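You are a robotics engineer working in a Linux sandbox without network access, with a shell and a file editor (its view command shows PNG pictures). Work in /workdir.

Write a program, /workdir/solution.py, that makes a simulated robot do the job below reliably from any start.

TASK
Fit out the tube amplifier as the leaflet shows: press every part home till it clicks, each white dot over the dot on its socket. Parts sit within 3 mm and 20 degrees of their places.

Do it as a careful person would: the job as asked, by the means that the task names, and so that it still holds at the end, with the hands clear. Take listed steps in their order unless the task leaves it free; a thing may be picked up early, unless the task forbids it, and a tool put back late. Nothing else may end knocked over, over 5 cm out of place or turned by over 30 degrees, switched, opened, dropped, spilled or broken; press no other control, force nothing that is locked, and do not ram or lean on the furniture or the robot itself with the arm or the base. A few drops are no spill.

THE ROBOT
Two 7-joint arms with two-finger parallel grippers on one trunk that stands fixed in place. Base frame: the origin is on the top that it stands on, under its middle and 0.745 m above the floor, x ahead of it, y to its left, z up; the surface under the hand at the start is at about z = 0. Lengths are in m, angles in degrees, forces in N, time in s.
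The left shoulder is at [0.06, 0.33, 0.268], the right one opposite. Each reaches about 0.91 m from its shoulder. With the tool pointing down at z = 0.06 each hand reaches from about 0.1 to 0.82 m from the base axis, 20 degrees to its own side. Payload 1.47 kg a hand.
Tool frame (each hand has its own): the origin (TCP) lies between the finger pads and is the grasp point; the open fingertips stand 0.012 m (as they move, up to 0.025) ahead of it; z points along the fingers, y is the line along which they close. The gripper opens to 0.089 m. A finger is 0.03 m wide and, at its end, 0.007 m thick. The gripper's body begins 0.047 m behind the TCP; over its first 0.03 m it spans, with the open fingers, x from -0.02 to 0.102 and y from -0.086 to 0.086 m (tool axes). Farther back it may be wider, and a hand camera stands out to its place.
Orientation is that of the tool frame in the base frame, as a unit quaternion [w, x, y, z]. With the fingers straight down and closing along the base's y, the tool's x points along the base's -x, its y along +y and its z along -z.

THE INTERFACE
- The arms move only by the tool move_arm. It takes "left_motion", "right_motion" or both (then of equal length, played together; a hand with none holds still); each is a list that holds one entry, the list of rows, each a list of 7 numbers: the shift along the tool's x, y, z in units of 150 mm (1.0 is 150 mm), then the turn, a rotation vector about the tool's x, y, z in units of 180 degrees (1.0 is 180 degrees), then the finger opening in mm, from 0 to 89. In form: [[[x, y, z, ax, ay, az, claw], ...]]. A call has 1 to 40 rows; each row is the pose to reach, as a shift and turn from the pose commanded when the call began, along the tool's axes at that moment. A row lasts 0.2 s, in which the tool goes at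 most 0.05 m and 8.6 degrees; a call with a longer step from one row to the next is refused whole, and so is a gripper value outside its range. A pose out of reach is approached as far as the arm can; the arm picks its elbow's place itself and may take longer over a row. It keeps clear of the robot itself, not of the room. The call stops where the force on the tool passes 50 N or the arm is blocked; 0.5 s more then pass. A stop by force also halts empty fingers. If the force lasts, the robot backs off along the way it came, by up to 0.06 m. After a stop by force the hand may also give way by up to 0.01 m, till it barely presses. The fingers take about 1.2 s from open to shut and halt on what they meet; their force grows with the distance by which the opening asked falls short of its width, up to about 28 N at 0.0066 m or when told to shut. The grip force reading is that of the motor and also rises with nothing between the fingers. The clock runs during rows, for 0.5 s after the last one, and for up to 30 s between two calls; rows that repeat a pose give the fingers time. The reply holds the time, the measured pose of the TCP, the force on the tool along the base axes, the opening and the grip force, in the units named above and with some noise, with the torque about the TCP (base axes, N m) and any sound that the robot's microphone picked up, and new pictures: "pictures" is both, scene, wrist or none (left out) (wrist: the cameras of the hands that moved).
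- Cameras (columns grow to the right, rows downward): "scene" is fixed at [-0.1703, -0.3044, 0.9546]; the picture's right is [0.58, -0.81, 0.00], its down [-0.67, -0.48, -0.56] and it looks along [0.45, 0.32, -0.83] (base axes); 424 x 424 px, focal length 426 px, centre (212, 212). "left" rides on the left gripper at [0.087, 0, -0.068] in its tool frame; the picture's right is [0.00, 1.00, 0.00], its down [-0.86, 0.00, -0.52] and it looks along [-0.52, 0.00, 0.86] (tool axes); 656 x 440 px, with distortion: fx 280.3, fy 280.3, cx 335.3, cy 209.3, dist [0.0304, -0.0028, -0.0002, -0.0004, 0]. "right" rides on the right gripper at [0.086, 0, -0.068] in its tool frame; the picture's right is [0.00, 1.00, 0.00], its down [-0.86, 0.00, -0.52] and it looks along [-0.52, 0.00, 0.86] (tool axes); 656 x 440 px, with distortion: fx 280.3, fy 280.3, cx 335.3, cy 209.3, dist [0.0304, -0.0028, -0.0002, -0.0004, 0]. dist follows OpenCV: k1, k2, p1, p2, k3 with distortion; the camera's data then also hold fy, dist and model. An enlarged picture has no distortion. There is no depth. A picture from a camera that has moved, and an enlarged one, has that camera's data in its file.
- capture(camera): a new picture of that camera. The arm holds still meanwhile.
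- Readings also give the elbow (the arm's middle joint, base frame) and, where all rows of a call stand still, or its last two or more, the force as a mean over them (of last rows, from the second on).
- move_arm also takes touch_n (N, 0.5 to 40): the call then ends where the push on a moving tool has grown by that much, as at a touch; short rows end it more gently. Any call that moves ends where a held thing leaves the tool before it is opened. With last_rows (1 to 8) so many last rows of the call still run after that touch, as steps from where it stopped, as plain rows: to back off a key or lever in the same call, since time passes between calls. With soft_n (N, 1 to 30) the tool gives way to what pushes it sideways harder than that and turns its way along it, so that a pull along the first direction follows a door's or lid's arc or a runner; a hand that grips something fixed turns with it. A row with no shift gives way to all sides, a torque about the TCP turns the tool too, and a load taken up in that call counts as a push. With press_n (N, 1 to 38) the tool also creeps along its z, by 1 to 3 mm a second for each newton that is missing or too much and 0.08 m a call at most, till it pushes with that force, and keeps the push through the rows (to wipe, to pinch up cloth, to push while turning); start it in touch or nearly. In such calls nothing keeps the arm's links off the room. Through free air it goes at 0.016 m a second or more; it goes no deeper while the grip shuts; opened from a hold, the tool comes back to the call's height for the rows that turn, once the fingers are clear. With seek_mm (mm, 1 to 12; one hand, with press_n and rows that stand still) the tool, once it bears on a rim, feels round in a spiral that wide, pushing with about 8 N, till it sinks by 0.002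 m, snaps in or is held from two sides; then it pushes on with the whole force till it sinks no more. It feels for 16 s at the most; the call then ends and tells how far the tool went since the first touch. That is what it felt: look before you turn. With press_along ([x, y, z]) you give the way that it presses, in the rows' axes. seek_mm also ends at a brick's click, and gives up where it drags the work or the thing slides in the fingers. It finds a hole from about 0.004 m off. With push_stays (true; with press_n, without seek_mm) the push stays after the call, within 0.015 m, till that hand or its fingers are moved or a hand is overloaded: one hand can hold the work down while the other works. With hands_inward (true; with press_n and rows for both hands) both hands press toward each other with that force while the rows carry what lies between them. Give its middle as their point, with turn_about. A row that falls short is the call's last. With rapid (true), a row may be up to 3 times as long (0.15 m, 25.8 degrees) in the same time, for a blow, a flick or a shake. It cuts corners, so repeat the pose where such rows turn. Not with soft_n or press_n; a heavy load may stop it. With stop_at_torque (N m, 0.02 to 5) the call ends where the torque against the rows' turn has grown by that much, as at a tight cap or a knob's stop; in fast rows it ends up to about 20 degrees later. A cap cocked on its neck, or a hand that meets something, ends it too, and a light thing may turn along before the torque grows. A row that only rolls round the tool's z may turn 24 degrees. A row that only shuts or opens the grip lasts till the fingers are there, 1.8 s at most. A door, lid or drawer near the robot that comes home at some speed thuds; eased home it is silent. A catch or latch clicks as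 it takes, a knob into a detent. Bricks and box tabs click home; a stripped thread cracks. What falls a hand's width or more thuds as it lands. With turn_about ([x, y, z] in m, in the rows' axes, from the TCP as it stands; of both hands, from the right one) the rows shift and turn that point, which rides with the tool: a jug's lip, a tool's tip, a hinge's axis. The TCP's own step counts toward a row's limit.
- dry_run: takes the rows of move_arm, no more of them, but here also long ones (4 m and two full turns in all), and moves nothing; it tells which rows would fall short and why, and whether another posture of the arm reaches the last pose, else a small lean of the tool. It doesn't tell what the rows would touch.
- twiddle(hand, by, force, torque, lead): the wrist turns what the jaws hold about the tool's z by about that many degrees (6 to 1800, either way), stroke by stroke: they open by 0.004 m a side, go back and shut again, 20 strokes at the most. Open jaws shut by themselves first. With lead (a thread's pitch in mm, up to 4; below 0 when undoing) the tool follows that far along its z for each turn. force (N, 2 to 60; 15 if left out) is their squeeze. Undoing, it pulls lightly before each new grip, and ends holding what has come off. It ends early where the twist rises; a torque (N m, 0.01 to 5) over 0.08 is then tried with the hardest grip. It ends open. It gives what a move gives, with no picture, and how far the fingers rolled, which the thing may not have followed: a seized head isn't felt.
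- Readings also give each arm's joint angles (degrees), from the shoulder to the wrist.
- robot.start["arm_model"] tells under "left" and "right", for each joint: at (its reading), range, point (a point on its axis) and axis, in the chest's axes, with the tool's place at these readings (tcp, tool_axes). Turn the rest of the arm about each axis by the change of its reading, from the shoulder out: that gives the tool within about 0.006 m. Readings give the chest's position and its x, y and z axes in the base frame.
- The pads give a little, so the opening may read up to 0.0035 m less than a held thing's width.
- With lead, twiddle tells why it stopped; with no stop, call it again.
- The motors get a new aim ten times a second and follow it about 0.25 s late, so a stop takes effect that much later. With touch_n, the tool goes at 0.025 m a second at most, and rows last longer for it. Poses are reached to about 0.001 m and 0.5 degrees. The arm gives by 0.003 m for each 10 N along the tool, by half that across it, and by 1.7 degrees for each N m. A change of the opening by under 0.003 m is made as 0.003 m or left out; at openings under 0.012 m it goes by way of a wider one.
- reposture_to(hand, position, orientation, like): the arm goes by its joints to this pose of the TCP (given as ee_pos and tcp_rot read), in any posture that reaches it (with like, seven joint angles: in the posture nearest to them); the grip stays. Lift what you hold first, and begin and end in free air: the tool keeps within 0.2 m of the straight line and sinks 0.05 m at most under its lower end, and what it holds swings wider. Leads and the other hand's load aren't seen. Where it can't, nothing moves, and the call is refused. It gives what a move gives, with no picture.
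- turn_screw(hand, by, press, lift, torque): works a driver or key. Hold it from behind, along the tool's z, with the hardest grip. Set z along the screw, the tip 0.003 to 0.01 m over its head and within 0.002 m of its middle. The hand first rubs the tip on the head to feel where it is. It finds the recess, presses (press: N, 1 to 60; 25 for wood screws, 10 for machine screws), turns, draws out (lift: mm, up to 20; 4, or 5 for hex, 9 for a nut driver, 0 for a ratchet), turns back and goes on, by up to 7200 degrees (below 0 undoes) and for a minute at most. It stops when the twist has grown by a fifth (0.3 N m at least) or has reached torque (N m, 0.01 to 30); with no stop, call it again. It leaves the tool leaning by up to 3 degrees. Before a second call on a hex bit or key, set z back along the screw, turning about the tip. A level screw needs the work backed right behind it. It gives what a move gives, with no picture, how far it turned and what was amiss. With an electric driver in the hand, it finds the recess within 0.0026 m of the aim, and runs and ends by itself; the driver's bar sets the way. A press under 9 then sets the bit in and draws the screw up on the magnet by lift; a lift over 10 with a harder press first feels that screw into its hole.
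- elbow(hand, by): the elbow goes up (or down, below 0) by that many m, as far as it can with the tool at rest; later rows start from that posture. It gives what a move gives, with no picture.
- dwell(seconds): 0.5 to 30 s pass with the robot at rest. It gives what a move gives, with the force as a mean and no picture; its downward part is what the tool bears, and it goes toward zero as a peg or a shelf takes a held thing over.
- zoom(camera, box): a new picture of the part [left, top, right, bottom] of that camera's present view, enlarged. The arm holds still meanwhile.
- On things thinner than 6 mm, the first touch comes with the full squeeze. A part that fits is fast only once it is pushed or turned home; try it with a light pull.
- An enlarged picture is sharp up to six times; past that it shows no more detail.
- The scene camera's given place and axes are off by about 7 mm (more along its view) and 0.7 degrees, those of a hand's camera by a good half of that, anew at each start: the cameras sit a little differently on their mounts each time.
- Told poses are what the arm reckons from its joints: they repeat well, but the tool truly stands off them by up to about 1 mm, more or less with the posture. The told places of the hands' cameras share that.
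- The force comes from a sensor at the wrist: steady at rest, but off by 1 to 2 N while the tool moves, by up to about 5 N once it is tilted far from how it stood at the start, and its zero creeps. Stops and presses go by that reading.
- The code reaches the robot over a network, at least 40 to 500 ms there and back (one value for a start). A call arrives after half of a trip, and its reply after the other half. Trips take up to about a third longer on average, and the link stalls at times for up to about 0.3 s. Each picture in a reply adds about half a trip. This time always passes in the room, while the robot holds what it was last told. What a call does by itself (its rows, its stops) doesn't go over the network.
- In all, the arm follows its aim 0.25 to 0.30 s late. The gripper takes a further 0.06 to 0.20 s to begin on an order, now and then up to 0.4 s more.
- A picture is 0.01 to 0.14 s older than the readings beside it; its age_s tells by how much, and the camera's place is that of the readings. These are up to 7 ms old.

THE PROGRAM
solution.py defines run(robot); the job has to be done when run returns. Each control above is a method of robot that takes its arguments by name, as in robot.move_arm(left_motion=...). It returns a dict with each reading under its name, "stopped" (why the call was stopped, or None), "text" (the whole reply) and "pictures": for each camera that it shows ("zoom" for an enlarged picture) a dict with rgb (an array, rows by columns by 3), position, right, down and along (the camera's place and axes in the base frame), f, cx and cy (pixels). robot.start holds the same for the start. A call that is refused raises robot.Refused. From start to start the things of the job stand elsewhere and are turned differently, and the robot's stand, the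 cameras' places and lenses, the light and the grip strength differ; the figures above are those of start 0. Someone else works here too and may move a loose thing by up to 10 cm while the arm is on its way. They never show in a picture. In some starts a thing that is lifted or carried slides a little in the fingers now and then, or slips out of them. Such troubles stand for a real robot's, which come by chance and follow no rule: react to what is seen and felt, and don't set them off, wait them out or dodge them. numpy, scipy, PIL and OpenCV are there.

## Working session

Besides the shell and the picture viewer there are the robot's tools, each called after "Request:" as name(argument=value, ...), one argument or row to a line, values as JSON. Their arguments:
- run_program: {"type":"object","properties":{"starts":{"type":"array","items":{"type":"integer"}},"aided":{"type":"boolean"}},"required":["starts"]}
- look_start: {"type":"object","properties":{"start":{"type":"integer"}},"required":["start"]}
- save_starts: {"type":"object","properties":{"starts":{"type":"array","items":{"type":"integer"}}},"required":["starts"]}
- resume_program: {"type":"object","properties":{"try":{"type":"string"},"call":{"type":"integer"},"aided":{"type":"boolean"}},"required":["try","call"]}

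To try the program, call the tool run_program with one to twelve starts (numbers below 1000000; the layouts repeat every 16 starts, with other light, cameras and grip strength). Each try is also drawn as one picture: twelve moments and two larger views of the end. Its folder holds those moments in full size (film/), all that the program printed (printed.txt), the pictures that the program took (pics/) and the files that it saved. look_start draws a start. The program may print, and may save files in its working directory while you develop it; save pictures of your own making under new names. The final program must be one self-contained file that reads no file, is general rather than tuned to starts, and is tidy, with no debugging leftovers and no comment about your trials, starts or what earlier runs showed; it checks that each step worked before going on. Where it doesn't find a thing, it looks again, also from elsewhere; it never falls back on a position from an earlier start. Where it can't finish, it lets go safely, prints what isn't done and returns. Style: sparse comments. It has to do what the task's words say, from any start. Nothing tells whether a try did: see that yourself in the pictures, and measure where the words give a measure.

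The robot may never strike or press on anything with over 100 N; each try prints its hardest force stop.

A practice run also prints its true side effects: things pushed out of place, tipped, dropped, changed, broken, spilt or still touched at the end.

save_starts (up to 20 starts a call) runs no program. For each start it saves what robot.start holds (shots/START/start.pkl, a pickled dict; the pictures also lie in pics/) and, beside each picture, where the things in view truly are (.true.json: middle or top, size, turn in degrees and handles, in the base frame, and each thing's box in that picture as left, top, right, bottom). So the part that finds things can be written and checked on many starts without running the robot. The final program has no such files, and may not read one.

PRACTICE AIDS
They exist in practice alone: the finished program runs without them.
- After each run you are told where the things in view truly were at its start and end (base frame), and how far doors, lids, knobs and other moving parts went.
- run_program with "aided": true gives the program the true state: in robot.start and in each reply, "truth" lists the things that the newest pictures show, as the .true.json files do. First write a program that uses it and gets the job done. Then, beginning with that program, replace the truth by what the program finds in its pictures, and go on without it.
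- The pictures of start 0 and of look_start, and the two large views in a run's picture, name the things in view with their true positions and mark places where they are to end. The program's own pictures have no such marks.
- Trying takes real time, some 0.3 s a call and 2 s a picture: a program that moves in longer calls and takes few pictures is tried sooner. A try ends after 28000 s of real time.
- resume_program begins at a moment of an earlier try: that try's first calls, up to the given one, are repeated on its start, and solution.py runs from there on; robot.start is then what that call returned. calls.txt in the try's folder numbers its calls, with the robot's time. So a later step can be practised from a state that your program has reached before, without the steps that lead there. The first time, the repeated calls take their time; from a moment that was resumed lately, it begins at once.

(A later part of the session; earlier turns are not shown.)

```bash
cd /workdir; cat src/g_job.py
```

```text
# ---------------------------------------------------------------- the job

class Job:
    def __init__(self, robot):
        self.robot, self.ear = robot, Ear()
        self.hands = [Hand(robot, name, self.ear) for name in ("left", "right")]
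        self.bench = Bench(self.hands)
        self.random = np.random.default_rng(0)
        self.misses, self.bumps, self.snags, self.sweeps = [], [], 0, 0
        self.stale, self.wary = True, False

    def other(self, hand):
        return self.hands[hand.side > 0]

    def holder(self):
        return next((hand for hand in self.hands if hand.held), None)

    def obstacles(self, hand, without=None):
        other = self.other(hand)
        carried = [Thing(other.held.shapes, other.tool @ other.held.pose)] if other.held else []
        return [t for t in self.bench.things() if t is not without] + [gripper_at(other.tool, other.width)] + carried

    # ---- getting about

    def travel(self, hand, goal, opening=None):
        """Up, across and down to the goal, by the lowest way that is clear."""
        chain, clutter = hand.chain, Clutter(self.obstacles(hand))
        points, final = body(max(hand.width, opening or 0), hand.held), chain.solve(goal)
        hand.balked.append(goal)
        detours = None, (0.32, 0, 0.5), (0.42, 0, 0.5), (0.3, 0.4, 1), (0.3, 0.4, 0)
        for detour, height in itertools.product(detours, (0.18, 0.23, 0.29)):
            up, over = (pose.shifted(Z * max(0, height - pose.apply(points)[:, 2].min())) for pose in (hand.aim, goal))
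            postures = [chain.follow(q, [pose]) for q, pose in ((hand.q, up), (final, over))]
            if chain.strain(postures[1]) == np.inf or postures[0] is None:
                continue
            stops = [over]
            if detour:
                x, homeward, share = detour
                halfway = postures[0] + share * (postures[1] - postures[0])
                y = (1 - homeward) * (up.p + over.p)[1] / 2 + homeward * hand.base[1]
                stops.insert(0, Pose(np.array([x, y, max(up.p[2], over.p[2])]), chain.forward(halfway)[0].R))
                postures.insert(1, chain.converge(halfway, stops[0]))
                if chain.strain(postures[1]) == np.inf:
                    continue
            way = [chain.forward(q)[0] for a, b in zip(postures, postures[1:]) for q in np.linspace(a, b, 20)]
            room = clutter.clearance(points, [up, over], 0.03)
            if (clutter.clearance(points, way, 0.03) < room - 0.3 * abs(room) - 0.001
                    or clutter.clearance(body(opening or hand.width, hand.held), between(over, goal, 0.015)) < 0):
                continue
            if up.gap(hand.aim)[0] > 0.003:
                hand.go(up)
            if all(hand.swing_to(stop, posture) for stop, posture in zip(stops, postures[1:])):
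                if opening not in (None, hand.asked):
                    hand.jaws(opening)
                if over.gap(goal)[0] > 0:
                    hand.go(goal)
                hand.balked.pop()
                return
        raise Blocked(f"the {hand.name} hand has no clear way to its goal")

    def park(self, hand, work=None):
        """Put the hand aside. Its shoulder bulges to one side, which is turned away from work close to it."""
        way, out = 40, 0.37
        if work is not None and np.linalg.norm((work - hand.base)[:2]) < 0.24:
            toward = heading(work - hand.base) * hand.side
            way, out = min(toward + 38, 40) if toward > -50 else toward + 182, 0.43
        spot = hand.base + out * level(way * hand.side) + Z * 0.34
        if np.linalg.norm(hand.tool.p - spot) > 0.02:
            if np.linalg.norm((self.other(hand).tool.p - hand.base)[:2]) < 0.26 and hand.tool.p[2] > 0.3:
                self.park(self.other(hand))
            yaws = way * hand.side + np.arange(-135, 136, 45)
            self.travel(hand, min((Pose(spot, pointing_down(yaw)) for yaw in yaws), key=hand.effort))

    def back_off(self):
        for hand in self.hands:
            if hand.tool.p[2] < 0.17:
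                hand.feel(hand.aim.advanced(-0.03), 15, 0.005)

    # ---- looking

    def sweep(self):
        """Pictures of the whole table, from other places each time."""
        views, height = [], (0.35, 0.31, 0.39)[self.sweeps % 3]
        scatter = 0.035 if self.sweeps else 0.0
        self.sweeps += 1
        for hand in sorted(self.hands, key=lambda hand: hand.tool.p[1] * hand.side):
            self.park(self.other(hand))
            for x, y, side in ((0.30, 0.64, 60), (0.50, 0.58, 20), (0.50, 0.36, 0), (0.44, 0.14, 0), (0.36, -0.04, -45),
                               (0.25, 0.0, -90), (0.25, 0.18, -80), (0.28, 0.38, -30), (0.22, 0.54, 60)):
                eye = np.array([x, y * hand.side, height]) + self.random.uniform(-scatter, scatter, 3) * [1, 1, 0]
                with contextlib.suppress(Blocked):
                    self.travel(hand, hand.camera_at(eye, eye - Z, side * hand.side), None if hand.held else OPEN)
                    views.append(hand.capture())
        return views

    def survey(self):
        """Find everything on the table, and true up the cameras on it. Looks a second time if a part is missing."""
        bench, views = self.bench, []
        wanted = (Counter(seat.kind for seat in bench.seats if not seat.filled)
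                  - Counter(hand.held.kind for hand in self.hands if hand.held))
        for keenly in ((), wanted):
            views += self.sweep()
            bench.fixtures = find_fixtures(views)
            self.true_up(bench.fixtures, views, (16, 10, 6, 4))
            bench.loose = bench.parts_in(views, bench.loose, keenly)
            self.true_up(bench.fixtures + bench.loose, views, (5, 3, 3))
            for part in bench.loose:
                bench.rest(part)
            if not wanted - Counter(part.kind for part in bench.loose):
                break
        self.stale, self.wary = False, False

    def true_up(self, things, views, reaches):
        trims = fit(things, views, reaches, self.bench.screens, slack=(0.006, 0.012))
        for hand in self.hands:
            hand.trim = hand.trim @ trims.get(hand.name, Pose())

    def look(self, hand, part, earlier):
        """A picture of the part from a free side that adds to the earlier ones. It shows an end if those are much alike."""
        clutter, target, axis, options = Clutter(self.obstacles(hand, part)), part.middle, part.pose.axis, []
        for way, side, aside in itertools.product(range(0, 360, 30), (0, 45, -45, 90, -90), (0.09, 0.14, 0.18)):
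            eye = target * [1, 1, 0] + aside * level(way) + Z * max(0.255, target[2] + 0.21)
            endwise = max(0, 0.5 - abs(axis @ unit(eye - target)))
            cost = abs(side) / 150 + 7 * (aside - 0.09) + endwise * (1 if part.kind.pins else 4 + 2 * len(earlier))
            for view in earlier:
                apart = abs(wrap(way - heading(view.pose.p - target)))
                around = angle(*(cross(axis, place - target) for place in (eye, view.pose.p)))
                cost += (max(0, 130 - apart) / 80 + max(0, 30 - min(around, 180 - around)) / 15) / len(earlier) ** 2
                cost += np.inf if apart < 60 / len(earlier) else 0
            options.append((cost, (eye, hand.camera_at(eye, target, way + side))))

        def surcharge(option):
            eye, pose = option
            sights = np.linspace([target, *part.ends], eye, 30)[2:15]
            hidden = np.mean(clutter.distances(sights.reshape(-1, 3), 0.005).reshape(-1, 3).min(0) < 0.002)
            cost = 2 * hidden + tightness(clutter.clearance(body(OPEN), [pose], 0.04) - 0.015, 0.025)
            return cost + hand.effort(pose, pose.shifted(Z * 0.04)) if cost < np.inf else cost

        choice = cheapest(options, surcharge)[1]
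        if not choice:
            raise Setback(f"the {hand.name} hand cannot look at the {part.kind.name}")
        self.travel(hand, choice[1], OPEN)
        return hand.capture()

    def recheck(self, fixtures, views):
        """Follow small shifts of the fixtures. A big one calls for a survey, unless there has just been one."""
        for thing in fixtures:
            seen = replace(thing)
            fit([seen], views, (9, 5, 3, 3))
            if seen.support > 0.5:
                thing.pose = seen.pose
            elif seen.support < 0.35 and seen.seen > 150 and self.wary:
                raise Moved("the chassis or a board is not where it was")

    # ---- taking up and laying down

    def seat_stretch(self, hand, seat):
        return hand.stretch(self.bench.home(seat).apply(Z * seat.kind.reach))

    def serving(self, hand, kind):
        return min([self.seat_stretch(hand, seat) for seat in self.bench.vacant(kind)], default=0)

    def choose_grip(self, hand, part, limit=20):
        """The best grip for that hand and its cost, given which hand would then press the part home."""
        serving = {CROWN: self.serving(hand, part.kind), WAIST: self.serving(self.other(hand), part.kind)}
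        serving[SHIFT], efforts = min(serving.values()), {}

        def reach(grip):
            tool = part.pose @ grip.tool
            key = tuple(np.round(np.r_[tool.p / 0.02, 7 * tool.R.ravel()]))
            if key not in efforts:
                efforts[key] = hand.effort(tool.advanced(-0.06), tool, tool.shifted(Z * 0.2))
            return efforts[key] + serving[grip.use] + 3 * tool.kinship([miss for _, miss in self.misses], 0.008, 12)

        caution = 1 + min(2, sum(np.linalg.norm(bump - part.middle) < 0.04 for bump in self.bumps))
        return best_grip(part, [thing for thing in self.bench.things() if thing is not part], reach, caution, limit)

    def fetch(self, kind, among):
        """Take up the handiest part of that kind, with the hand that suits both the part and its seat."""
        bench, best, choice, self.snags = self.bench, 25, None, 0
        pairs = [(hand, part) for hand in self.hands for part in among if part.kind is kind]
        for hand, part in sorted(pairs, key=lambda pair: pair[0].stretch(pair[1].middle)):
            cost = sum((1 + (who is hand) / 2) * (np.linalg.norm(tool.p - part.middle) < 0.07) for who, tool in self.misses)
            cost -= 3 * bench.on_chassis(part)
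            cost += min(self.choose_grip(hand, part, best - cost)[0], 14 + hand.stretch(part.middle))
            if cost < best:
                best, choice = cost, (hand, part)
        if not choice:
            raise Moved(f"no loose {kind.name} is in sight")
        hand, part = choice
        self.misses.append((hand, Pose(part.middle)))
        self.park(self.other(hand), part.middle)
        views = [self.look(hand, part, [])]
        while len(views) < 2 or (len(views) < 4 and sense(part, views) < 0.35):
            views.append(self.look(hand, part, views))
            self.recheck([thing for thing in bench.fixtures[:3] if thing.distance(part.middle) < 0.1], views)
            bench.update(views, part.middle)
            there = {p: np.linalg.norm(p.middle - part.middle) for p in bench.loose if p.kind is kind}
            if min(there.values(), default=1) > 0.04:
                raise Setback(f"the {kind.name} is not where it was")
            part = min(there, key=there.get)
        self.take(hand, part, views)
        self.misses = [miss for miss in self.misses if np.linalg.norm(miss[1].p - part.middle) > 0.07]

    def take(self, hand, part, views):
        cost, grip = self.choose_grip(hand, part)
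        if cost > 9 and self.coax(hand, part, cost):
            return
        if not grip:
            for other in sorted(self.bench.loose, key=lambda other: other.distance(part.middle)):
                if other.kind.label > part.kind.label and other.distance(part.middle) < 0.08:
                    return self.fetch(other.kind, [other])
            raise Setback(f"there is no room to grip the {part.kind.name}")
        self.misses.append((hand, part.pose @ grip.tool))
        self.travel(hand, (part.pose @ grip.tool).advanced(-0.055), grip.opening)
        last, seen = hand.capture(), replace(part)
        fit([seen], [last], (8, 4), self.bench.screens)
        if seen.support < 0.5 or np.linalg.norm(last.project(seen.middle) - last.project(part.middle)) > 7:
            raise Setback(f"the {part.kind.name} has moved")
        seen = replace(part)
        fit([seen], views + [last], (4, 3), self.bench.screens)
        part.pose = seen.pose if part.tilt > 45 else part.pose.shifted(seen.middle - part.middle)
        self.bench.rest(part)
        goal = part.pose @ grip.tool
        if not hand.feel(goal.advanced(-0.008), 5, 0.005) and hand.feel(goal, 4):
            hand.move(hand.aim.advanced(-0.001))
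        if hand.tool.gap(goal)[0] > 0.0045:
            self.bumps.append(part.middle)
            raise Setback(f"the fingers met something beside the {part.kind.name}")
        self.shut(hand, grip, part)
        self.bench.loose.remove(part)
        hand.feel(hand.aim.shifted(Z * 0.022), 15, 0.005)
        self.bring_in(hand)

    def bring_in(self, hand):
        """Carry a part low till it is well away from the table's edges, for it would roll far if it fell from high up."""
        start, points, clutter, options = hand.aim, body(hand.width, hand.held), Clutter(self.obstacles(hand)), []
        out = (start.apply(hand.held.middle) - self.bench.middle) * [1, 1, 0]
        inward = np.clip(out, [-0.1, -0.28, 0], [0.06, 0.28, 0]) - out
        for step in {tuple(inward * [x, y, 0]) for x, y in itertools.product((1, 0.7, 0.4, 0), repeat=2)}:
            swivel = wrap(heading(start.p + step - hand.base) - heading(start.p - hand.base))
            options += [(up + abs(turned) / 5000 + np.linalg.norm(inward - step),
                         (start.shifted(Z * up), Pose(start.p + step + Z * up, turn(Z, turned) @ start.R)))
                        for up in np.arange(0, 0.1, 0.01) for turned in (0, swivel) if np.linalg.norm(step) > 0.025]

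        def surcharge(option):
            way = between(*option, 0.01, 3) + between(option[1], option[1].shifted(Z * 0.16))
            cost = 3 * tightness(clutter.clearance(points, way, 0.02) - 0.002, 0.012) + hand.crowding(option[1])
            postures = itertools.accumulate(way, lambda q, pose: hand.chain.follow(q, [pose]), initial=hand.q)
            return (cost + max(map(hand.chain.strain, postures))) / 100 if cost < np.inf else cost

        choice = cheapest(options, surcharge, 0.06 + np.linalg.norm(inward))[1]
        if choice and not hand.feel(choice[0], 15, 0.005):
            hand.feel(choice[1], 5, 0.005)

    def coax(self, hand, part, limit):
        """Move a part that is hemmed in to where a grip costs less than limit; tells whether it found a way to try."""
        bench, lie, options = self.bench, part.pose, []
        clutter, points = Clutter(self.obstacles(hand, part)), lie.apply(part.kind.surface)
        upper = points[points[:, 2] > points[:, 2].min() + 0.003]
        room = min(0, clutter.distances(upper, 0.01).min()) - 0.002
< truncated lines 264-393 >
...).within(giver.tool) for hand in self.hands])
        try:
            if not taker.move(goal.advanced(-0.04)) or taker.feel(goal, 6, 0.005):
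                raise Setback(f"the {taker.name} hand touched the {held.kind.name} too soon")
            self.shut(taker, grip, replace(held, pose=pose))
        except Setback:
            taker.move(goal.advanced(-0.07))
            raise
        giver.let_go(0.02, 0.07 * (place.R[:, 0] if use == CROWN else place.axis))
        if use == CROWN:
            self.inspect(taker, place)

    def confirm(self, hand, views):
        """Check that a part still sits in the fingers as it was taken."""
        seen = refind(hand.held, views)
        if seen.support > 0.35 and np.linalg.norm(seen.ends - hand.held.ends, axis=1).max() > 0.005:
            hand.held = seen
            raise Setback(f"the {seen.kind.name} sits askew in the fingers")

    def inspect(self, hand, place=None):
        """Roll the part before the other camera, to learn just how it sits in the fingers and where its dot is."""
        viewer, held = self.other(hand), hand.held
        watching = Pose(np.array([0.085, 0, 0.022]), frame(-X, -Z))
        if place is None:
            plain = Pose(Z * (held.kind.reach + 0.02), DOWN)
            options = [(cost + self.random.uniform(0, self.snags), (place, place.rolled(roll) @ plain))
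                       for cost, place in self.meeting_places(viewer) for roll in range(0, 360, 90)]
            choice = cheapest(options, lambda option: hand.effort(option[1]) + viewer.effort(option[0] @ watching))[1]
            if not choice:
                raise Setback(f"the {held.kind.name} cannot be shown to the other hand")
            place = choice[0]
            self.park(viewer)
            self.travel(hand, choice[1])
        self.travel(viewer, place @ watching, OPEN)
        wrist, views = np.degrees(hand.q[6]), []
        rolls = np.linspace(-145, 145, 6) if held.kind.dot else np.clip(wrist, -70, 70) + np.array([-80, 0, 80])
        for roll in rolls[::1 if wrist < 0 else -1] + self.random.uniform(-15, 15):
            hand.roll_to(roll)
            views.append(viewer.capture().within(hand.tool))
        self.measure(hand, views)

    def measure(self, hand, views):
        held = refind(hand.held, views)
        if held.support < 0.3:
            raise Setback(f"the {held.kind.name} does not show clearly in the fingers")
        hand.held = held
        if held.kind.dot:
            bearing, clarity = find_dot(held, views)
            if clarity < 15:
                raise Setback(f"the dot of the {held.kind.name} does not show")
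            held.pose, held.keyed = held.pose.rolled(bearing), True
        hand.sure = True

    # ---- pressing home

    def best_seat(self, hand, held, width):
        """The cost, seat and turn at which the hand can best press home a part that it holds like that."""
        bench, clutter = self.bench, Clutter(self.bench.things())
        if angle(held.pose.axis, -Z) > 12:
            return np.inf, None

        def surcharge(option):
            goal = bench.home(option[0]).rolled(option[1]) @ held.pose.inverse()
            way = [goal.shifted(Z * up) for up in (0.001, 0.012, 0.026, 0.044, 0.07)]
            cost = tightness(clutter.clearance(body(width + 0.008), way), 0.006)
            return cost + hand.effort(goal, way[-1], goal.shifted(-Z * 0.015)) if cost < np.inf else cost

        yaws = {yaw: abs(yaw) / 8 for yaw in (0, 4, -4, 8, -8)} if held.kind.dot else dict.fromkeys(range(0, 360, 10), 0)
        seats = {seat: seat.tries + 2 - self.seat_stretch(self.other(hand), seat) / 4 for seat in bench.vacant(held.kind)
                 if all(part.distance(bench.home(seat).apply(Z * 0.02)) > held.kind.radius for part in bench.loose)}
        return cheapest([(seats[seat] + yaws[yaw], (seat, yaw)) for seat in seats for yaw in yaws], surcharge)

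    def insert(self, hand):
        kind, bench, ear = hand.held.kind, self.bench, self.ear
        choice = self.best_seat(hand, hand.held, hand.width)[1]
        if not choice:
            if self.wary and any(map(bench.on_chassis, bench.loose)):
                raise Moved("something seems to lie on the chassis")
            self.snags += 2 if self.serving(hand, kind) < 6 else 6
            return self.pass_over(hand) if kind.waists else self.set_down(hand)
        (seat, yaw), clicks = choice, ear.clicks
        from_home = Pose().rolled(yaw) @ hand.held.pose.inverse()
        self.park(self.other(hand), bench.home(seat).p)
        self.take_aim(hand, bench.home(seat) @ from_home)
        goal = bench.home(seat) @ from_home
        self.travel(hand, goal.shifted(Z * (kind.hover - kind.home)))
        seat.tries, hand.sure = seat.tries + 1, False
        self.push(hand, seat, goal)
        clicked = ear.clicks > clicks
        if not clicked and kind is not SHIELD and not self.caught(hand):
            raise Setback(f"the {kind.name} is not in its socket")
        seat.hand, seat.grip = hand, replace(hand.grip, tool=bench.home(seat).inverse() @ hand.tool)
        seat.filled, seat.pressed, seat.clicked = True, clicked, clicked
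        hand.let_go(0.008, Z * (kind.length - kind.reach + 0.025))

    def take_aim(self, hand, goal):
        """Find the chassis anew from over the goal, with the camera on opposite sides so that its error cancels."""
        high, views = goal.shifted(Z * (0.18 - goal.apply(body(hand.width, hand.held))[:, 2].min())), []
        about = cheapest([(9 - abs(roll) / 20, high.rolled(roll)) for roll in (180, 150, -150, 120, -120)], hand.effort)[1]
        if about:
            with contextlib.suppress(Blocked):
                self.travel(hand, about)
                views.append(hand.capture())
        self.travel(hand, high)
        views.append(hand.capture())
        self.recheck([self.bench.chassis], views)

    def push(self, hand, seat, goal):
        """Feel about for the mouth of the socket, and press the part in."""
        kind, ear, clicks, free = seat.kind, self.ear, self.ear.clicks, hand.force
        lattice = [kind.play * 3 ** 0.5 * (i * level(0) + j * level(60)) for i in range(-3, 4) for j in range(-3, 4)]
        offsets = sorted((goal.R @ way * [1, 1, 0] for way in lattice if np.linalg.norm(way) < 0.003), key=np.linalg.norm)
        rim = kind.rim - kind.home
        clear, deep, first = rim + (0.008 if kind.waists else 0.003), rim / 2, True
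        if hand.feel(goal.shifted(Z * clear), 5, 0.004):
            hand.move(hand.aim.shifted(Z * 0.006))
            raise Setback(f"the {kind.name} meets something over its socket")
        while offsets:
            offset = offsets.pop(0)
            aim = goal.shifted(offset)
            hand.move(aim.shifted(Z * clear))
            aside = (hand.force - free) * [1, 1, 0]
            if np.linalg.norm(aside) > 1.2:
                offsets = [other for other in offsets if (other - offset) @ unit(aside) > 0.0003]
                continue
            entered = self.sink(hand, seat, aim, deep)
            over = hand.tool.p[2] - goal.p[2]
            if first and not entered and over < rim + (0.003 if kind.dot else -0.001):
                hand.ease()
                entered = self.caught(hand) and self.sink(hand, seat, aim, max(rim, over + 0.001))
            if ear.pops and ear.clicks == clicks:
                back = aim if entered else goal
                hand.move(back.shifted(Z * over))
                hand.move(hand.aim)
                if ear.pops:
                    hand.feel(back.shifted(Z * (kind.hover - kind.home)), 8, 0.004)
                    raise Setback(f"a part has come loose at the {kind.name}")
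            if entered:
                return hand.ease()
            clear, deep, first = max(rim + 0.003 if first else clear, over + 0.002), max(deep, over - 0.0035), False
            hand.move(aim.shifted(Z * clear))
        raise Setback(f"the {kind.name} does not go into its socket")

    def sink(self, hand, seat, goal, deep):
        """Bear down on the socket, firmly once the part gives way or is less than deep over its goal; tells which."""
        kind, clicks, entered, touched = seat.kind, self.ear.clicks, False, None
        for push in hand.bear(goal.shifted(-Z * 0.005)):
            off, clicked = hand.tool.p - goal.p, self.ear.clicks > clicks
            if push > 2.5 and touched is None:
                touched, deep = off[2], max(deep, off[2] - (0.003 if kind.probe < 5 else 0.0015))
            entered |= clicked or off[2] < deep
            if not clicked and np.linalg.norm(off[:2]) > 0.004:
                hand.ease()
                hand.feel(hand.aim.shifted(Z * (kind.hover - kind.home)), 8, 0.004)
                raise Setback(f"the {kind.name} slides off its socket")
            if push > (3 if clicked else kind.firm if entered else kind.probe + min(seat.tries - 1, 6)):
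                break
        return entered

    @staticmethod
    def caught(hand):
        """Whether the socket holds the part from both sides."""
        here = hand.aim
        for way in (1, -1):
            met = hand.feel(here.shifted(way * 0.006 * here.R[:, 1]), 3, 0.001)
            hand.move(here)
            if not met:
                return False
        return True

    def thumb(self, seat):
        """Press on the top of a part that stands in its socket, with the shut fingertips, till something is heard."""
        hand, kind, ear, home = seat.hand, seat.kind, self.ear, self.bench.home(seat)
        top = Pose(home.apply(Z * (kind.length + fingertip(0))), frame(-Z, home.R @ seat.grip.tool.R[:, 0]))
        self.park(self.other(hand), home.p)
        self.travel(hand, top.shifted(Z * 0.022), 0)
        hand.feel(top.shifted(Z * 0.007), 4, 0.004)
        before = ear.clicks, len(ear.pops)
        for push in hand.bear(top.shifted(-Z * 0.005)):
            over, heard = hand.tool.p[2] - top.p[2], before != (ear.clicks, len(ear.pops))
            if push > (3 if heard else 2 * kind.probe if over > 0.7 * (kind.rim - kind.home) else 45):
                break
        hand.ease()
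        hand.move(top.shifted(Z * 0.022), stride=0.015)
        if over < -0.005 and not heard:
            seat.filled = False
            raise Moved(f"the {kind.name} no longer stands in its socket")

    def pull_out(self, seat):
        """Take hold again of a part in its socket and pull; tells whether it came out, and is now in the hand."""
        hand, kind, home = seat.hand, seat.kind, self.bench.home(seat)
        tool, clear = home @ seat.grip.tool, Z * (kind.length - kind.reach + 0.025)
        self.park(self.other(hand), home.p)
        self.travel(hand, tool.shifted(clear), seat.grip.width + 0.008)
        hand.feel(tool, 5, 0.004)
        self.shut(hand, seat.grip, Thing([kind], home))
        seat.filled = any(pull > 18 for pull in hand.bear(tool.shifted(Z * (kind.rim - kind.home + 0.003))))
        hand.ease()
        if seat.filled:
            hand.let_go(0.008, clear)
        else:
            hand.sure = False
            hand.feel(hand.aim.shifted(Z * (kind.hover - kind.rim)), 8, 0.004)
        return not seat.filled

    def press(self, seat):
        """Press home a part that has not clicked yet. One that still does not is taken out, to be put in afresh."""
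        ear, clicks = self.ear, self.ear.clicks
        self.thumb(seat)
        seat.clicked, pops = ear.clicks > clicks, len(ear.pops)
        if not seat.clicked and seat.tries < 5 and self.pull_out(seat):
            del ear.pops[pops:]
            raise Setback(f"the {seat.kind.name} did not click")
        seat.pressed = True

    def mend(self):
        """Press again on the parts around the place where one popped loose, till it clicks."""
        bench, pops, count = self.bench, self.ear.pops, len(self.ear.pops)
        uppermost = {seat.at: seat for seat in bench.seats if seat.filled}.values()
        for seat in sorted(uppermost, key=lambda seat: np.linalg.norm((bench.home(seat).p - pops[-1])[:2]))[:3]:
            if not seat.pressed and self.pull_out(seat):
                return
            self.thumb(seat)
            if len(pops) < count:
                return
        pops.pop()
        print("A part was heard to come loose and has not clicked again.")

    # ---- the whole

    def step(self, kind):
        hand = self.holder()
        if self.stale:
            self.survey()
        elif not hand:
            # Putting on a shield can loosen the tube in it, so no shield is pressed home before all are on.
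            if self.ear.pops:
                self.mend()
            elif self.bench.unpressed() and not (kind is SHIELD and self.bench.vacant(kind)):
                self.press(self.bench.unpressed()[0])
            else:
                self.fetch(kind, self.bench.loose)
        elif hand.grip.use == SHIFT or hand.held.kind is not kind or self.snags > 5 or self.ear.pops:
            self.put_aside(hand)
        elif hand.grip.use == WAIST:
            self.pass_over(hand)
        elif hand.sure:
            self.insert(hand)
        elif kind.waists:
            self.inspect(hand)
        else:
            self.set_down(hand)

    def persist(self, step, finished):
        """Repeat a step till the work is finished, backing off after each setback; tells whether it was."""
        patience, troubled = 80, False
        while not finished() and patience > 0:
            patience -= 6 if self.stale else 1
            try:
                if troubled:
                    self.back_off()
                troubled = False
                step()
            except (Setback, self.robot.Refused, ValueError, cv2.error) as setback:
                print(f"Setback: {setback}")
                self.snags += 1
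                self.stale |= isinstance(setback, Moved)
                troubled = True
        return finished()

    def fit_all(self, kind):
        """One step of the leaflet; tells whether it got done."""
        def work_left():
            return 2 * len(self.bench.vacant(kind)) + len(self.bench.unpressed()) + len(self.ear.pops)

        while left := work_left():
            for hand in self.hands:
                hand.balked.clear()
            if not self.persist(lambda: self.step(kind), lambda: work_left() < left):
                return False
        return True

    def clear_hands(self):
        self.stale, self.snags = False, 0
        self.persist(lambda: self.put_aside(self.holder()), lambda: not self.holder())
        for hand in sorted(self.hands, key=lambda hand: hand.tool.p[2]):
            with contextlib.suppress(Setback):
                self.park(hand)


def run(robot):
    job = Job(robot)
    for kind in KINDS:
        if not job.fit_all(kind):
            break
    job.clear_hands()
    undone = [seat.kind.name for seat in job.bench.seats if not (seat.filled and seat.clicked)]
    print("Not pressed home: " + ", ".join(undone) if undone else "Every part is pressed home.")
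```

```bash
cd /workdir; n=$(grep -n "short right" runs/043_start232/log.txt | head -1 | cut -d: -f1); grep -n "short right" runs/043_start232/log.txt | wc -l; awk -F'[][ ]' '$2>=1330 && $2<=1392' runs/043_start232/log.txt | cut -c1-240 | head -120
```

```text
160
[1330 2269s]     short right [212. 234. 195.] goal [212. 234. 208.] turn 0 q [array([-36.,  -9.,  -1., 108.,  -0.,  81., -45.]), array([ 37.,  32.,  49.,  90., -26.,  69.,  30.])] F [0.3 0.4 0.2]
[1330 2269s]     travel right [212. 234. 195.] goal [ 343. -568.  340.] [-0. -0. -1.] q [ 37.  32.  49.  90. -26.  69.  30.]
[1330 2269s] ** Setback: the right hand stopped short
[1330 2269s] set_down right
[1331 2270s]     short right [212. 234. 195.] goal [212. 234. 208.] turn 0 q [array([-36.,  -9.,  -1., 108.,  -0.,  81., -45.]), array([ 37.,  32.,  49.,  90., -26.,  69.,  30.])] F [0.3 0.4 0.1]
[1331 2270s]     travel right [212. 234. 195.] goal [ 343. -568.  340.] [-0. -0. -1.] q [ 37.  32.  49.  90. -26.  69.  30.]
[1331 2270s] ** Setback: the right hand stopped short
[1331 2270s] set_down right
[1332 2271s]     short right [212. 234. 195.] goal [212. 234. 208.] turn 0 q [array([-36.,  -9.,  -1., 108.,  -0.,  81., -45.]), array([ 37.,  32.,  49.,  90., -26.,  69.,  30.])] F [0.3 0.4 0.2]
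[1332 2271s]     travel right [212. 234. 195.] goal [ 343. -568.  340.] [-0. -0. -1.] q [ 37.  32.  49.  90. -26.  69.  30.]
[1332 2271s] ** Setback: the right hand stopped short
[1332 2271s] set_down right
[1333 2272s]     short right [212. 234. 195.] goal [212. 234. 208.] turn 0 q [array([-36.,  -9.,  -1., 108.,  -0.,  81., -45.]), array([ 37.,  32.,  49.,  90., -26.,  69.,  30.])] F [0.2 0.3 0.2]
[1333 2272s]     travel right [212. 234. 195.] goal [ 343. -568.  340.] [-0. -0. -1.] q [ 37.  32.  49.  90. -26.  69.  30.]
[1333 2272s] ** Setback: the right hand stopped short
[1333 2272s] set_down right
[1334 2273s]     short right [212. 234. 195.] goal [212. 234. 208.] turn 0 q [array([-36.,  -9.,  -1., 108.,  -0.,  81., -45.]), array([ 37.,  32.,  49.,  90., -26.,  69.,  30.])] F [0.2 0.4 0.2]
[1334 2273s]     travel right [212. 234. 195.] goal [ 343. -568.  340.] [-0. -0. -1.] q [ 37.  32.  49.  90. -26.  69.  30.]
[1334 2273s] ** Setback: the right hand stopped short
[1334 2273s] set_down right
[1335 2274s]     short right [212. 234. 195.] goal [212. 234. 208.] turn 0 q [array([-36.,  -9.,  -1., 108.,  -0.,  81., -45.]), array([ 37.,  32.,  49.,  90., -26.,  69.,  30.])] F [0.3 0.4 0.1]
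[1335 2274s]     travel right [212. 234. 195.] goal [ 343. -568.  340.] [-0. -0. -1.] q [ 37.  32.  49.  90. -26.  69.  30.]
[1335 2274s] ** Setback: the right hand stopped short
[1335 2274s] set_down right
[1336 2275s]     short right [212. 234. 195.] goal [212. 234. 208.] turn 0 q [array([-36.,  -9.,  -1., 108.,  -0.,  81., -45.]), array([ 37.,  32.,  49.,  90., -26.,  69.,  30.])] F [0.2 0.4 0.2]
[1336 2275s]     travel right [212. 234. 195.] goal [ 343. -568.  340.] [-0. -0. -1.] q [ 37.  32.  49.  90. -26.  69.  30.]
[1336 2275s] ** Setback: the right hand stopped short
[1336 2275s] set_down right
[1337 2276s]     short right [212. 234. 195.] goal [212. 234. 208.] turn 0 q [array([-36.,  -9.,  -1., 108.,  -0.,  81., -45.]), array([ 37.,  32.,  49.,  90., -26.,  69.,  30.])] F [0.4 0.4 0.2]
[1337 2276s]     travel right [212. 234. 195.] goal [ 343. -568.  340.] [-0. -0. -1.] q [ 37.  32.  49.  90. -26.  69.  30.]
[1337 2276s] ** Setback: the right hand stopped short
[1337 2276s] set_down right
[1338 2278s]     short right [212. 234. 195.] goal [212. 234. 208.] turn 0 q [array([-36.,  -9.,  -1., 108.,  -0.,  81., -45.]), array([ 37.,  32.,  49.,  90., -26.,  69.,  30.])] F [0.3 0.3 0.2]
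[1338 2278s]     travel right [212. 234. 195.] goal [ 343. -568.  340.] [-0. -0. -1.] q [ 37.  32.  49.  90. -26.  69.  30.]
[1338 2278s] ** Setback: the right hand stopped short
[1338 2278s] set_down right
[1339 2279s]     short right [212. 234. 195.] goal [212. 234. 208.] turn 0 q [array([-36.,  -9.,  -1., 108.,  -0.,  81., -45.]), array([ 37.,  32.,  49.,  90., -26.,  69.,  30.])] F [0.3 0.3 0.1]
[1339 2279s]     travel right [212. 234. 195.] goal [ 343. -568.  340.] [-0. -0. -1.] q [ 37.  32.  49.  90. -26.  69.  30.]
[1339 2279s] ** Setback: the right hand stopped short
[1339 2279s] set_down right
[1340 2280s]     short right [212. 234. 195.] goal [212. 234. 208.] turn 0 q [array([-36.,  -9.,  -1., 108.,  -0.,  81., -45.]), array([ 37.,  32.,  49.,  90., -26.,  69.,  30.])] F [0.3 0.4 0.2]
[1340 2280s]     travel right [212. 234. 195.] goal [ 343. -568.  340.] [-0. -0. -1.] q [ 37.  32.  49.  90. -26.  69.  30.]
[1340 2280s] ** Setback: the right hand stopped short
[1340 2280s] set_down right
[1341 2281s]     short right [212. 234. 195.] goal [212. 234. 208.] turn 0 q [array([-36.,  -9.,  -1., 108.,  -0.,  81., -45.]), array([ 37.,  32.,  49.,  90., -26.,  69.,  30.])] F [0.4 0.4 0.1]
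[1341 2281s]     travel right [212. 234. 195.] goal [ 343. -568.  340.] [-0. -0. -1.] q [ 37.  32.  49.  90. -26.  69.  30.]
[1341 2281s] ** Setback: the right hand stopped short
[1341 2281s] set_down right
[1342 2282s]     short right [212. 234. 195.] goal [212. 234. 208.] turn 0 q [array([-36.,  -9.,  -1., 108.,  -0.,  81., -45.]), array([ 37.,  32.,  49.,  90., -26.,  69.,  30.])] F [0.3 0.4 0.2]
[1342 2282s]     travel right [212. 234. 195.] goal [ 343. -568.  340.] [-0. -0. -1.] q [ 37.  32.  49.  90. -26.  69.  30.]
[1342 2282s] ** Setback: the right hand stopped short
[1342 2282s] set_down right
[1343 2283s]     short right [212. 234. 195.] goal [212. 234. 208.] turn 0 q [array([-36.,  -9.,  -1., 108.,  -0.,  81., -45.]), array([ 37.,  32.,  49.,  90., -26.,  69.,  30.])] F [0.3 0.4 0.1]
[1343 2283s]     travel right [212. 234. 195.] goal [ 343. -568.  340.] [-0. -0. -1.] q [ 37.  32.  49.  90. -26.  69.  30.]
[1343 2283s] ** Setback: the right hand stopped short
[1343 2283s] set_down right
[1344 2284s]     short right [212. 234. 195.] goal [212. 234. 208.] turn 0 q [array([-36.,  -9.,  -1., 108.,  -0.,  81., -45.]), array([ 37.,  32.,  49.,  90., -26.,  69.,  30.])] F [0.3 0.4 0.1]
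[1344 2284s]     travel right [212. 234. 195.] goal [ 343. -568.  340.] [-0. -0. -1.] q [ 37.  32.  49.  90. -26.  69.  30.]
[1344 2284s] ** Setback: the right hand stopped short
[1344 2284s] set_down right
[1345 2285s]     short right [212. 234. 195.] goal [212. 234. 208.] turn 0 q [array([-36.,  -9.,  -1., 108.,  -0.,  81., -45.]), array([ 37.,  32.,  49.,  90., -26.,  69.,  30.])] F [0.3 0.4 0.2]
[1345 2285s]     travel right [212. 234. 195.] goal [ 343. -568.  340.] [-0. -0. -1.] q [ 37.  32.  49.  90. -26.  69.  30.]
[1345 2285s] ** Setback: the right hand stopped short
[1345 2285s] set_down right
[1346 2286s]     short right [212. 234. 195.] goal [212. 234. 208.] turn 0 q [array([-36.,  -9.,  -1., 108.,  -0.,  81., -45.]), array([ 37.,  32.,  49.,  90., -26.,  69.,  30.])] F [0.3 0.4 0.2]
[1346 2286s]     travel right [212. 234. 195.] goal [ 343. -568.  340.] [-0. -0. -1.] q [ 37.  32.  49.  90. -26.  69.  30.]
[1346 2286s] ** Setback: the right hand stopped short
[1346 2286s] set_down right
[1347 2287s]     short right [212. 234. 195.] goal [212. 234. 208.] turn 0 q [array([-36.,  -9.,  -1., 108.,  -0.,  81., -45.]), array([ 37.,  32.,  49.,  90., -26.,  69.,  30.])] F [0.3 0.5 0.1]
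[1347 2287s]     travel right [212. 234. 195.] goal [ 343. -568.  340.] [-0. -0. -1.] q [ 37.  32.  49.  90. -26.  69.  30.]
[1347 2287s] ** Setback: the right hand stopped short
[1347 2287s] set_down right
[1348 2288s]     short right [212. 234. 195.] goal [212. 234. 208.] turn 0 q [array([-36.,  -9.,  -1., 108.,  -0.,  81., -45.]), array([ 37.,  32.,  49.,  90., -26.,  69.,  30.])] F [0.3 0.4 0.2]
[1348 2288s]     travel right [212. 234. 195.] goal [ 343. -568.  340.] [-0. -0. -1.] q [ 37.  32.  49.  90. -26.  69.  30.]
[1348 2288s] ** Setback: the right hand stopped short
[1348 2288s] set_down right
[1349 2290s]     short right [212. 234. 195.] goal [212. 234. 208.] turn 0 q [array([-36.,  -9.,  -1., 108.,  -0.,  81., -45.]), array([ 37.,  32.,  49.,  90., -26.,  69.,  30.])] F [0.3 0.5 0.2]
[1349 2290s]     travel right [212. 234. 195.] goal [ 343. -568.  340.] [-0. -0. -1.] q [ 37.  32.  49.  90. -26.  69.  30.]
[1349 2290s] ** Setback: the right hand stopped short
[1349 2290s] set_down right
[1350 2291s]     short right [212. 234. 195.] goal [212. 234. 208.] turn 0 q [array([-36.,  -9.,  -1., 108.,  -0.,  81., -45.]), array([ 37.,  32.,  49.,  90., -26.,  69.,  30.])] F [0.3 0.5 0.1]
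[1350 2291s]     travel right [212. 234. 195.] goal [ 343. -568.  340.] [-0. -0. -1.] q [ 37.  32.  49.  90. -26.  69.  30.]
[1350 2291s] ** Setback: the right hand stopped short
[1350 2291s] set_down right
[1351 2292s]     short right [212. 234. 195.] goal [212. 234. 208.] turn 0 q [array([-36.,  -9.,  -1., 108.,  -0.,  81., -45.]), array([ 37.,  32.,  49.,  90., -26.,  69.,  30.])] F [0.2 0.5 0.2]
[1351 2292s]     travel right [212. 234. 195.] goal [ 343. -568.  340.] [-0. -0. -1.] q [ 37.  32.  49.  90. -26.  69.  30.]
[1351 2292s] ** Setback: the right hand stopped short
[1351 2292s] set_down right
[1352 2293s]     short right [212. 234. 195.] goal [212. 234. 208.] turn 0 q [array([-36.,  -9.,  -1., 108.,  -0.,  81., -45.]), array([ 37.,  32.,  49.,  90., -26.,  69.,  30.])] F [0.4 0.5 0.2]
[1352 2293s]     travel right [212. 234. 195.] goal [ 343. -568.  340.] [-0. -0. -1.] q [ 37.  32.  49.  90. -26.  69.  30.]
[1352 2293s] ** Setback: the right hand stopped short
[1352 2293s] set_down right
[1353 2294s]     short right [212. 234. 195.] goal [212. 234. 208.] turn 0 q [array([-36.,  -9.,  -1., 108.,  -0.,  81., -45.]), array([ 37.,  32.,  49.,  90., -26.,  69.,  30.])] F [0.3 0.4 0.2]
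[1353 2294s]     travel right [212. 234. 195.] goal [ 343. -568.  340.] [-0. -0. -1.] q [ 37.  32.  49.  90. -26.  69.  30.]
[1353 2294s] ** Setback: the right hand stopped short
[1353 2294s] set_down right
[1354 2295s]     short right [212. 234. 195.] goal [212. 234. 208.] turn 0 q [array([-36.,  -9.,  -1., 108.,  -0.,  81., -45.]), array([ 37.,  32.,  49.,  90., -26.,  69.,  30.])] F [0.3 0.5 0.2]
[1354 2295s]     travel right [212. 234. 195.] goal [ 343. -568.  340.] [-0. -0. -1.] q [ 37.  32.  49.  90. -26.  69.  30.]
[1354 2295s] ** Setback: the right hand stopped short
[1354 2295s] set_down right
[1355 2296s]     short right [212. 234. 195.] goal [212. 234. 208.] turn 0 q [array([-36.,  -9.,  -1., 108.,  -0.,  81., -45.]), array([ 37.,  32.,  49.,  90., -26.,  69.,  30.])] F [0.4 0.4 0.2]
[1355 2296s]     travel right [212. 234. 195.] goal [ 343. -568.  340.] [-0. -0. -1.] q [ 37.  32.  49.  90. -26.  69.  30.]
[1355 2296s] ** Setback: the right hand stopped short
[1355 2296s] set_down right
[1356 2297s]     short right [212. 234. 195.] goal [212. 234. 208.] turn 0 q [array([-36.,  -9.,  -1., 108.,  -0.,  81., -45.]), array([ 37.,  32.,  49.,  90., -26.,  69.,  30.])] F [0.4 0.5 0.1]
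[1356 2297s]     travel right [212. 234. 195.] goal [ 343. -568.  340.] [-0. -0. -1.] q [ 37.  32.  49.  90. -26.  69.  30.]
[1356 2297s] ** Setback: the right hand stopped short
[1356 2297s] set_down right
[1357 2298s]     short right [212. 234. 195.] goal [212. 234. 208.] turn 0 q [array([-36.,  -9.,  -1., 108.,  -0.,  81., -45.]), array([ 37.,  32.,  49.,  90., -26.,  69.,  30.])] F [0.4 0.4 0.2]
[1357 2298s]     travel right [212. 234. 195.] goal [ 343. -568.  340.] [-0. -0. -1.] q [ 37.  32.  49.  90. -26.  69.  30.]
[1357 2298s] ** Setback: the right hand stopped short
[1357 2298s] set_down right
[1358 2299s]     short right [212. 234. 195.] goal [212. 234. 208.] turn 0 q [array([-36.,  -9.,  -1., 108.,  -0.,  81., -45.]), array([ 37.,  32.,  49.,  90., -26.,  69.,  30.])] F [0.4 0.4 0.2]
[1358 2299s]     travel right [212. 234. 195.] goal [ 343. -568.  340.] [-0. -0. -1.] q [ 37.  32.  49.  90. -26.  69.  30.]
[1358 2299s] ** Setback: the right hand stopped short
[1358 2299s] set_down right
[1359 2300s]     short right [212. 234. 195.] goal [212. 234. 208.] turn 0 q [array([-36.,  -9.,  -1., 108.,  -0.,  81., -45.]), array([ 37.,  32.,  49.,  90., -26.,  69.,  30.])] F [0.4 0.4 0.1]
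[1359 2300s]     travel right [212. 234. 195.] goal [ 343. -568.  340.] [-0. -0. -1.] q [ 37.  32.  49.  90. -26.  69.  30.]
[1359 2300s] ** Setback: the right hand stopped short
[1359 2300s] set_down right
```

```bash
cd /workdir; cat src/b_arm.py
```

```text
# ---------------------------------------------------------------- arms

class Chain:
    """Kinematics of one arm."""

    STIFFNESS = np.array([1300, 1100, 750, 750, 500, 700, 700])  # N m per radian

    def __init__(self, model, chest):
        self.chest = chest
        self.at = np.radians(model["at"])
        self.low, self.high = np.radians(model["range"]).T
        self.points = np.array(model["point"])
        self.axes = np.array([unit(a) for a in model["axis"]])
        self.tool = Pose(np.array(model["tcp"]), np.array(model["tool_axes"]).T)
        self.shoulder = chest.apply(self.points[0])

    def forward(self, q):
        R, p = self.chest.R, self.chest.p
        points, axes = np.empty((7, 3)), np.empty((7, 3))
        for i in range(7):
            points[i], axes[i] = R @ self.points[i] + p, R @ self.axes[i]
            R = R @ rodrigues(self.axes[i] * (q[i] - self.at[i]))
            p = points[i] - R @ self.points[i]
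        return Pose(p, R) @ self.tool, points, axes

    def converge(self, q, goal, locked=None):
        """The joint angles near q that put the tool at the goal, or None."""
        for _ in range(25):
            tool, points, axes = self.forward(q)
            error = np.r_[goal.p - tool.p, 0.25 * cv2.Rodrigues(goal.R @ tool.R.T)[0].ravel()]
            if np.abs(error).max() < 0.001:
                return q
            J = np.vstack([np.cross(axes, tool.p - points).T, 0.25 * axes.T]) * (np.arange(7) != locked)
            move = J.T @ np.linalg.solve(J @ J.T + 1e-4 * np.eye(6), error)
            q = q + move * min(1.0, 0.4 / max(np.abs(move).max(), 1e-9))
        return None

    def solve(self, goal):
        """The posture that has the elbow on top, or as near that as the wrist's range allows."""
        q = np.radians([heading(goal.p - 0.25 * goal.axis - self.shoulder) * self.axes[0, 2], -10, 0, 100, 0, 90, 0])
        tool, _, axes = self.forward(q)
        q[6] = np.radians(heading(tool.R.T @ goal.R[:, 0])) * (axes[6] @ tool.axis)
        q = self.converge(q, goal, locked=2)
        if q is None:
            return None
        wrist = wrap(np.degrees(q[6]))
        q[6] = np.radians(np.clip(wrist, -168, 168))
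        return q if abs(wrist) <= 168 else self.converge(q, goal, locked=6)

    def follow(self, q, poses):
        """The posture at the end of a short path that starts from q."""
        for pose in poses:
            q = None if q is None else self.converge(q, pose)
        return q

    def yielding(self, q):
        """How far the tool shifts and turns for each newton that pushes it up."""
        tool, points, axes = self.forward(q)
        J = np.vstack([np.cross(axes, tool.p - points).T, axes.T])
        return np.split(J @ (J[2] / self.STIFFNESS), 2)

    def strain(self, q):
        """Grows as a joint nears its end, the elbow straightens or it swings aside."""
        if q is None:
            return np.inf
        room = np.degrees(np.minimum(q - self.low, self.high - q))
        room[3] = min(room[3] * 2, np.degrees(q[3]) - 20)
        cost = np.sum(np.clip(1 - room / 20, 0, None) ** 2) + q[2] ** 2 + (max(0, 70 - np.degrees(q[3])) / 25) ** 2
        return float(cost) if room.min() > 2 else np.inf


def between(a, b, stride=0.04, twist=8.0):
    """Evenly spaced poses that lead from a to b."""
    step = rotvec(a.R.T @ b.R)
    count = int(np.ceil(max(np.linalg.norm(b.p - a.p) / stride, np.degrees(np.linalg.norm(step)) / twist, 1)))
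    return [Pose(a.p + t * (b.p - a.p), a.R @ rodrigues(t * step)) for t in np.arange(1, count + 1) / count]


class View:
    """An undistorted picture with its camera."""

    def __init__(self, picture, hand=None, tool=None):
        self.hand, self.tool = hand, tool
        self.rgb = np.ascontiguousarray(picture["rgb"][:, :, :3])
        self.f = float(picture["f"])
        self.centre = np.array([picture["cx"], picture["cy"]], float) - 0.5
        if "dist" in picture:
            K = np.array([[self.f, 0, self.centre[0]], [0, picture.get("fy", self.f), self.centre[1]], [0, 0, 1]])
            plain = K.copy()
            plain[1, 1] = self.f
            maps = cv2.initUndistortRectifyMap(K, np.asarray(picture["dist"], float), None, plain,
                                               self.rgb.shape[1::-1], cv2.CV_32FC1)
            self.rgb = cv2.remap(self.rgb, *maps, cv2.INTER_CUBIC, borderMode=cv2.BORDER_REPLICATE)
        self.told = Pose(np.array(picture["position"], float),
                         frame(np.array(picture["along"]), np.array(picture["right"])))
        self.pose = self.told
        self.size = np.array(self.rgb.shape[1::-1])

    def project(self, points):
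        c = self.pose.local(points)
        return self.centre + self.f * c[..., :2] / np.maximum(c[..., 2:], 1e-3)

    def rays(self, pixels):
        d = (np.asarray(pixels, float) - self.centre) / self.f
        return np.concatenate([d, np.ones(d.shape[:-1] + (1,))], -1) @ self.pose.R.T

    def within(self, frame_):
        """The same picture with its camera given in another frame."""
        view = copy.copy(self)
        view.pose = frame_.inverse() @ self.pose
        return view

    def inside(self, pixels, margin=0):
        return np.all((pixels >= margin) & (pixels <= self.size - 1 - margin), -1)


class Ear:
    """Counts the clicks of parts going home. Where one pops loose, the place is kept till it has clicked again."""

    def __init__(self):
        self.clicks, self.pops = 0, []

    def listen(self, reply, place):
        for sound in re.findall("snap|click|pop", " ".join(re.findall("heard:.*", reply["text"]))):
            if sound == "pop":
                self.pops.append(place)
            elif self.pops:
                self.pops.pop()
            else:
                self.clicks += 1


class Hand:
    """One arm with its gripper and camera."""

    def __init__(self, robot, name, ear):
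        start = robot.start
        self.robot, self.name, self.ear = robot, name, ear
        self.side = 1 if name == "left" else -1
        self.chain = Chain(start["arm_model"][name],
                           Pose(np.array(start["chest position"]), np.array(start["chest axes"]).T))
        self.base = self.chain.shoulder * [1, 1, 0]
        self.asked, self.balked = OPEN, []
        self.read(start)
        self.aim = self.tool
        self.mount = self.tool.inverse() @ View(start["pictures"][name]).told
        self.trim = Pose()
        self.held = self.grip = None
        self.sure = False

    def read(self, reply):
        w, x, y, z = reply[self.name + "_tcp_rot"]
        self.tool = Pose(np.array(reply[self.name + "_ee_pos"], float), Rotation.from_quat([x, y, z, w]).as_matrix())
        self.q = np.radians(reply[self.name + "_joint angles"])
        self.force = np.array(reply[self.name + "_contact_force"], float)
        self.width = float(reply[self.name + "_grip_width"])
        self.ear.listen(reply, self.tool.p)

    def arrive(self, reply, goal):
        """Take in the reply to a move and tell whether the goal was reached."""
        self.read(reply)
        (off, turned), load = self.tool.gap(goal), np.linalg.norm(self.force)
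        arrived = not reply["stopped"] and off < 0.012 + 0.001 * load and turned < 3 + 0.1 * load
        self.aim = goal if arrived else self.tool
        if self.held and ("left the tool" in str(reply["stopped"]) or abs(self.width - self.grip.width) > 0.002):
            self.check_hold()
        return arrived

    def check_hold(self):
        held, self.held = self.held, None
        self.jaws(0)
        if self.width < 0.004:
            raise Moved(f"the {held.kind.name} slipped out of the fingers")
        self.held, self.grip.width = held, self.width

    def move(self, goal, opening=None, stride=0.03, **options):
        """One straight move; tells whether it got to the goal."""
        poses = between(self.aim, goal, max(stride, self.aim.gap(goal)[0] / 38))
        steps = [self.aim.inverse() @ pose for pose in poses + [goal] * (len(poses) > 1)]
        self.asked = self.asked if opening is None else float(np.clip(opening, 0, OPEN))
        rows = [[*map(float, step.p / 0.15), *map(float, rotvec(step.R) / np.pi), 1000 * self.asked] for step in steps]
        return self.arrive(self.robot.move_arm(**{self.name + "_motion": [rows]}, **options), goal)

    def go(self, goal, opening=None):
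        if not self.move(goal, opening) or self.tool.gap(goal)[0] > 0.004:
            self.aim = self.tool
            raise Blocked(f"the {self.name} hand stopped short")

    def feel(self, goal, force, stride=0.002):
        """Move straight to the goal or till the push grows by force; tells whether something was met."""
        return not self.move(goal, stride=stride, touch_n=force)

    def bear(self, goal):
        """Creep straight down or up to the goal, and give the resistance after each step.

        The arm yields sideways under load, so it aims beside the goal by as much. It also follows a guide a little."""
        rest, (shift, tip), load, guided = self.force, self.chain.yielding(self.q), np.zeros(3), np.zeros(3)
        way = np.sign(goal.p[2] - self.tool.p[2])
        for _ in range(45):
            coming = load[2] - 3 * way * (abs(load[2]) > 2)
            aim = goal.p + guided - coming * shift
            moved = self.move(Pose(np.r_[aim[:2], self.aim.p[2] + 0.002 * way], rodrigues(-coming * tip) @ goal.R))
            load = self.force - rest
            guided = np.clip(guided + 0.0002 * (load - np.clip(load, -0.7, 0.7)), -0.0015, 0.0015)
            yield -way * load[2]
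            if not moved or way * (self.tool.p[2] - goal.p[2]) > 0:
                return

    def ease(self):
        """Take the load off without stirring."""
        self.move(self.tool)

    def jaws(self, opening):
        self.move(self.aim, opening)

    def let_go(self, play, away):
        self.held = None
        self.jaws(self.width + play)
        self.move(self.aim.shifted(away), stride=0.015)

    def swing_to(self, goal, posture):
        """Go by the joints; tells whether the robot accepted the way."""
        x, y, z, w = Rotation.from_matrix(goal.R).as_quat().tolist()
        try:
            reply = self.robot.reposture_to(hand=self.name, position=goal.p.tolist(), orientation=[w, x, y, z],
                                            like=np.degrees(posture).tolist())
        except self.robot.Refused:
            return False
        if not self.arrive(reply, goal):
            raise Blocked(f"the {self.name} hand stopped on its way")
        return True

    def roll_to(self, wrist):
        """Turn the last joint alone to that angle."""
        posture = np.r_[self.q[:6], np.radians(wrist)]
        tool, _, axes = self.chain.forward(self.q)
        if not self.swing_to(self.aim.rolled((wrist - np.degrees(self.q[6])) * (axes[6] @ tool.axis)), posture):
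            raise Blocked(f"the {self.name} hand cannot roll here")

    def crowding(self, pose):
        """The cost of having the wrist or the camera near the other arm's shoulder."""
        spine = pose.apply([[0, 0, -0.06], [0, 0, -0.18], [0, 0, -0.3], [0.065, 0, -0.08]])
        room = np.linalg.norm((spine - self.base * [1, -1, 1])[:, :2], axis=1).min()
        return 5 * (max(0, 0.21 - room) / 0.08) ** 2 if room > 0.12 else np.inf

    def effort(self, *poses):
        """The cost of going to the first pose and on through the others."""
        q = self.chain.solve(poses[0])
        if q is None:
            return np.inf
        return np.abs(q - self.q).max() / 8 + max(self.chain.strain(self.chain.follow(q, [pose])) + self.crowding(pose)
                                                  + 3 * pose.kinship(self.balked, 0.05, 15) for pose in poses)

    def stretch(self, point):
        """The cost of working at that point from above; 8 where the hand cannot."""
        way = (point - self.base)[:2]
        pose = Pose(point, pointing_down(heading(point - self.base * [1, -1, 1])))
        strain = self.chain.strain(self.chain.solve(Pose(point, pointing_down(heading(way)))))
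        return min(8.0, strain + self.crowding(pose) + 2 * max(0, np.linalg.norm(way) - 0.45))

    def camera_at(self, eye, target, side):
        """Tool pose that puts the camera at eye, on the given side of the tool, with target clear of the fingers."""
        sight = frame(target - eye, cross(Z, -level(side)))
        return Pose(np.asarray(eye, float), sight @ turn(X, -12)) @ self.mount.inverse()

    def capture(self):
        reply = self.robot.capture(camera=self.name)
        self.ear.listen(reply, self.tool.p)
        view = View(reply["pictures"][self.name], self.name, self.tool)
        view.pose = view.told @ self.trim
        return study(view)
```

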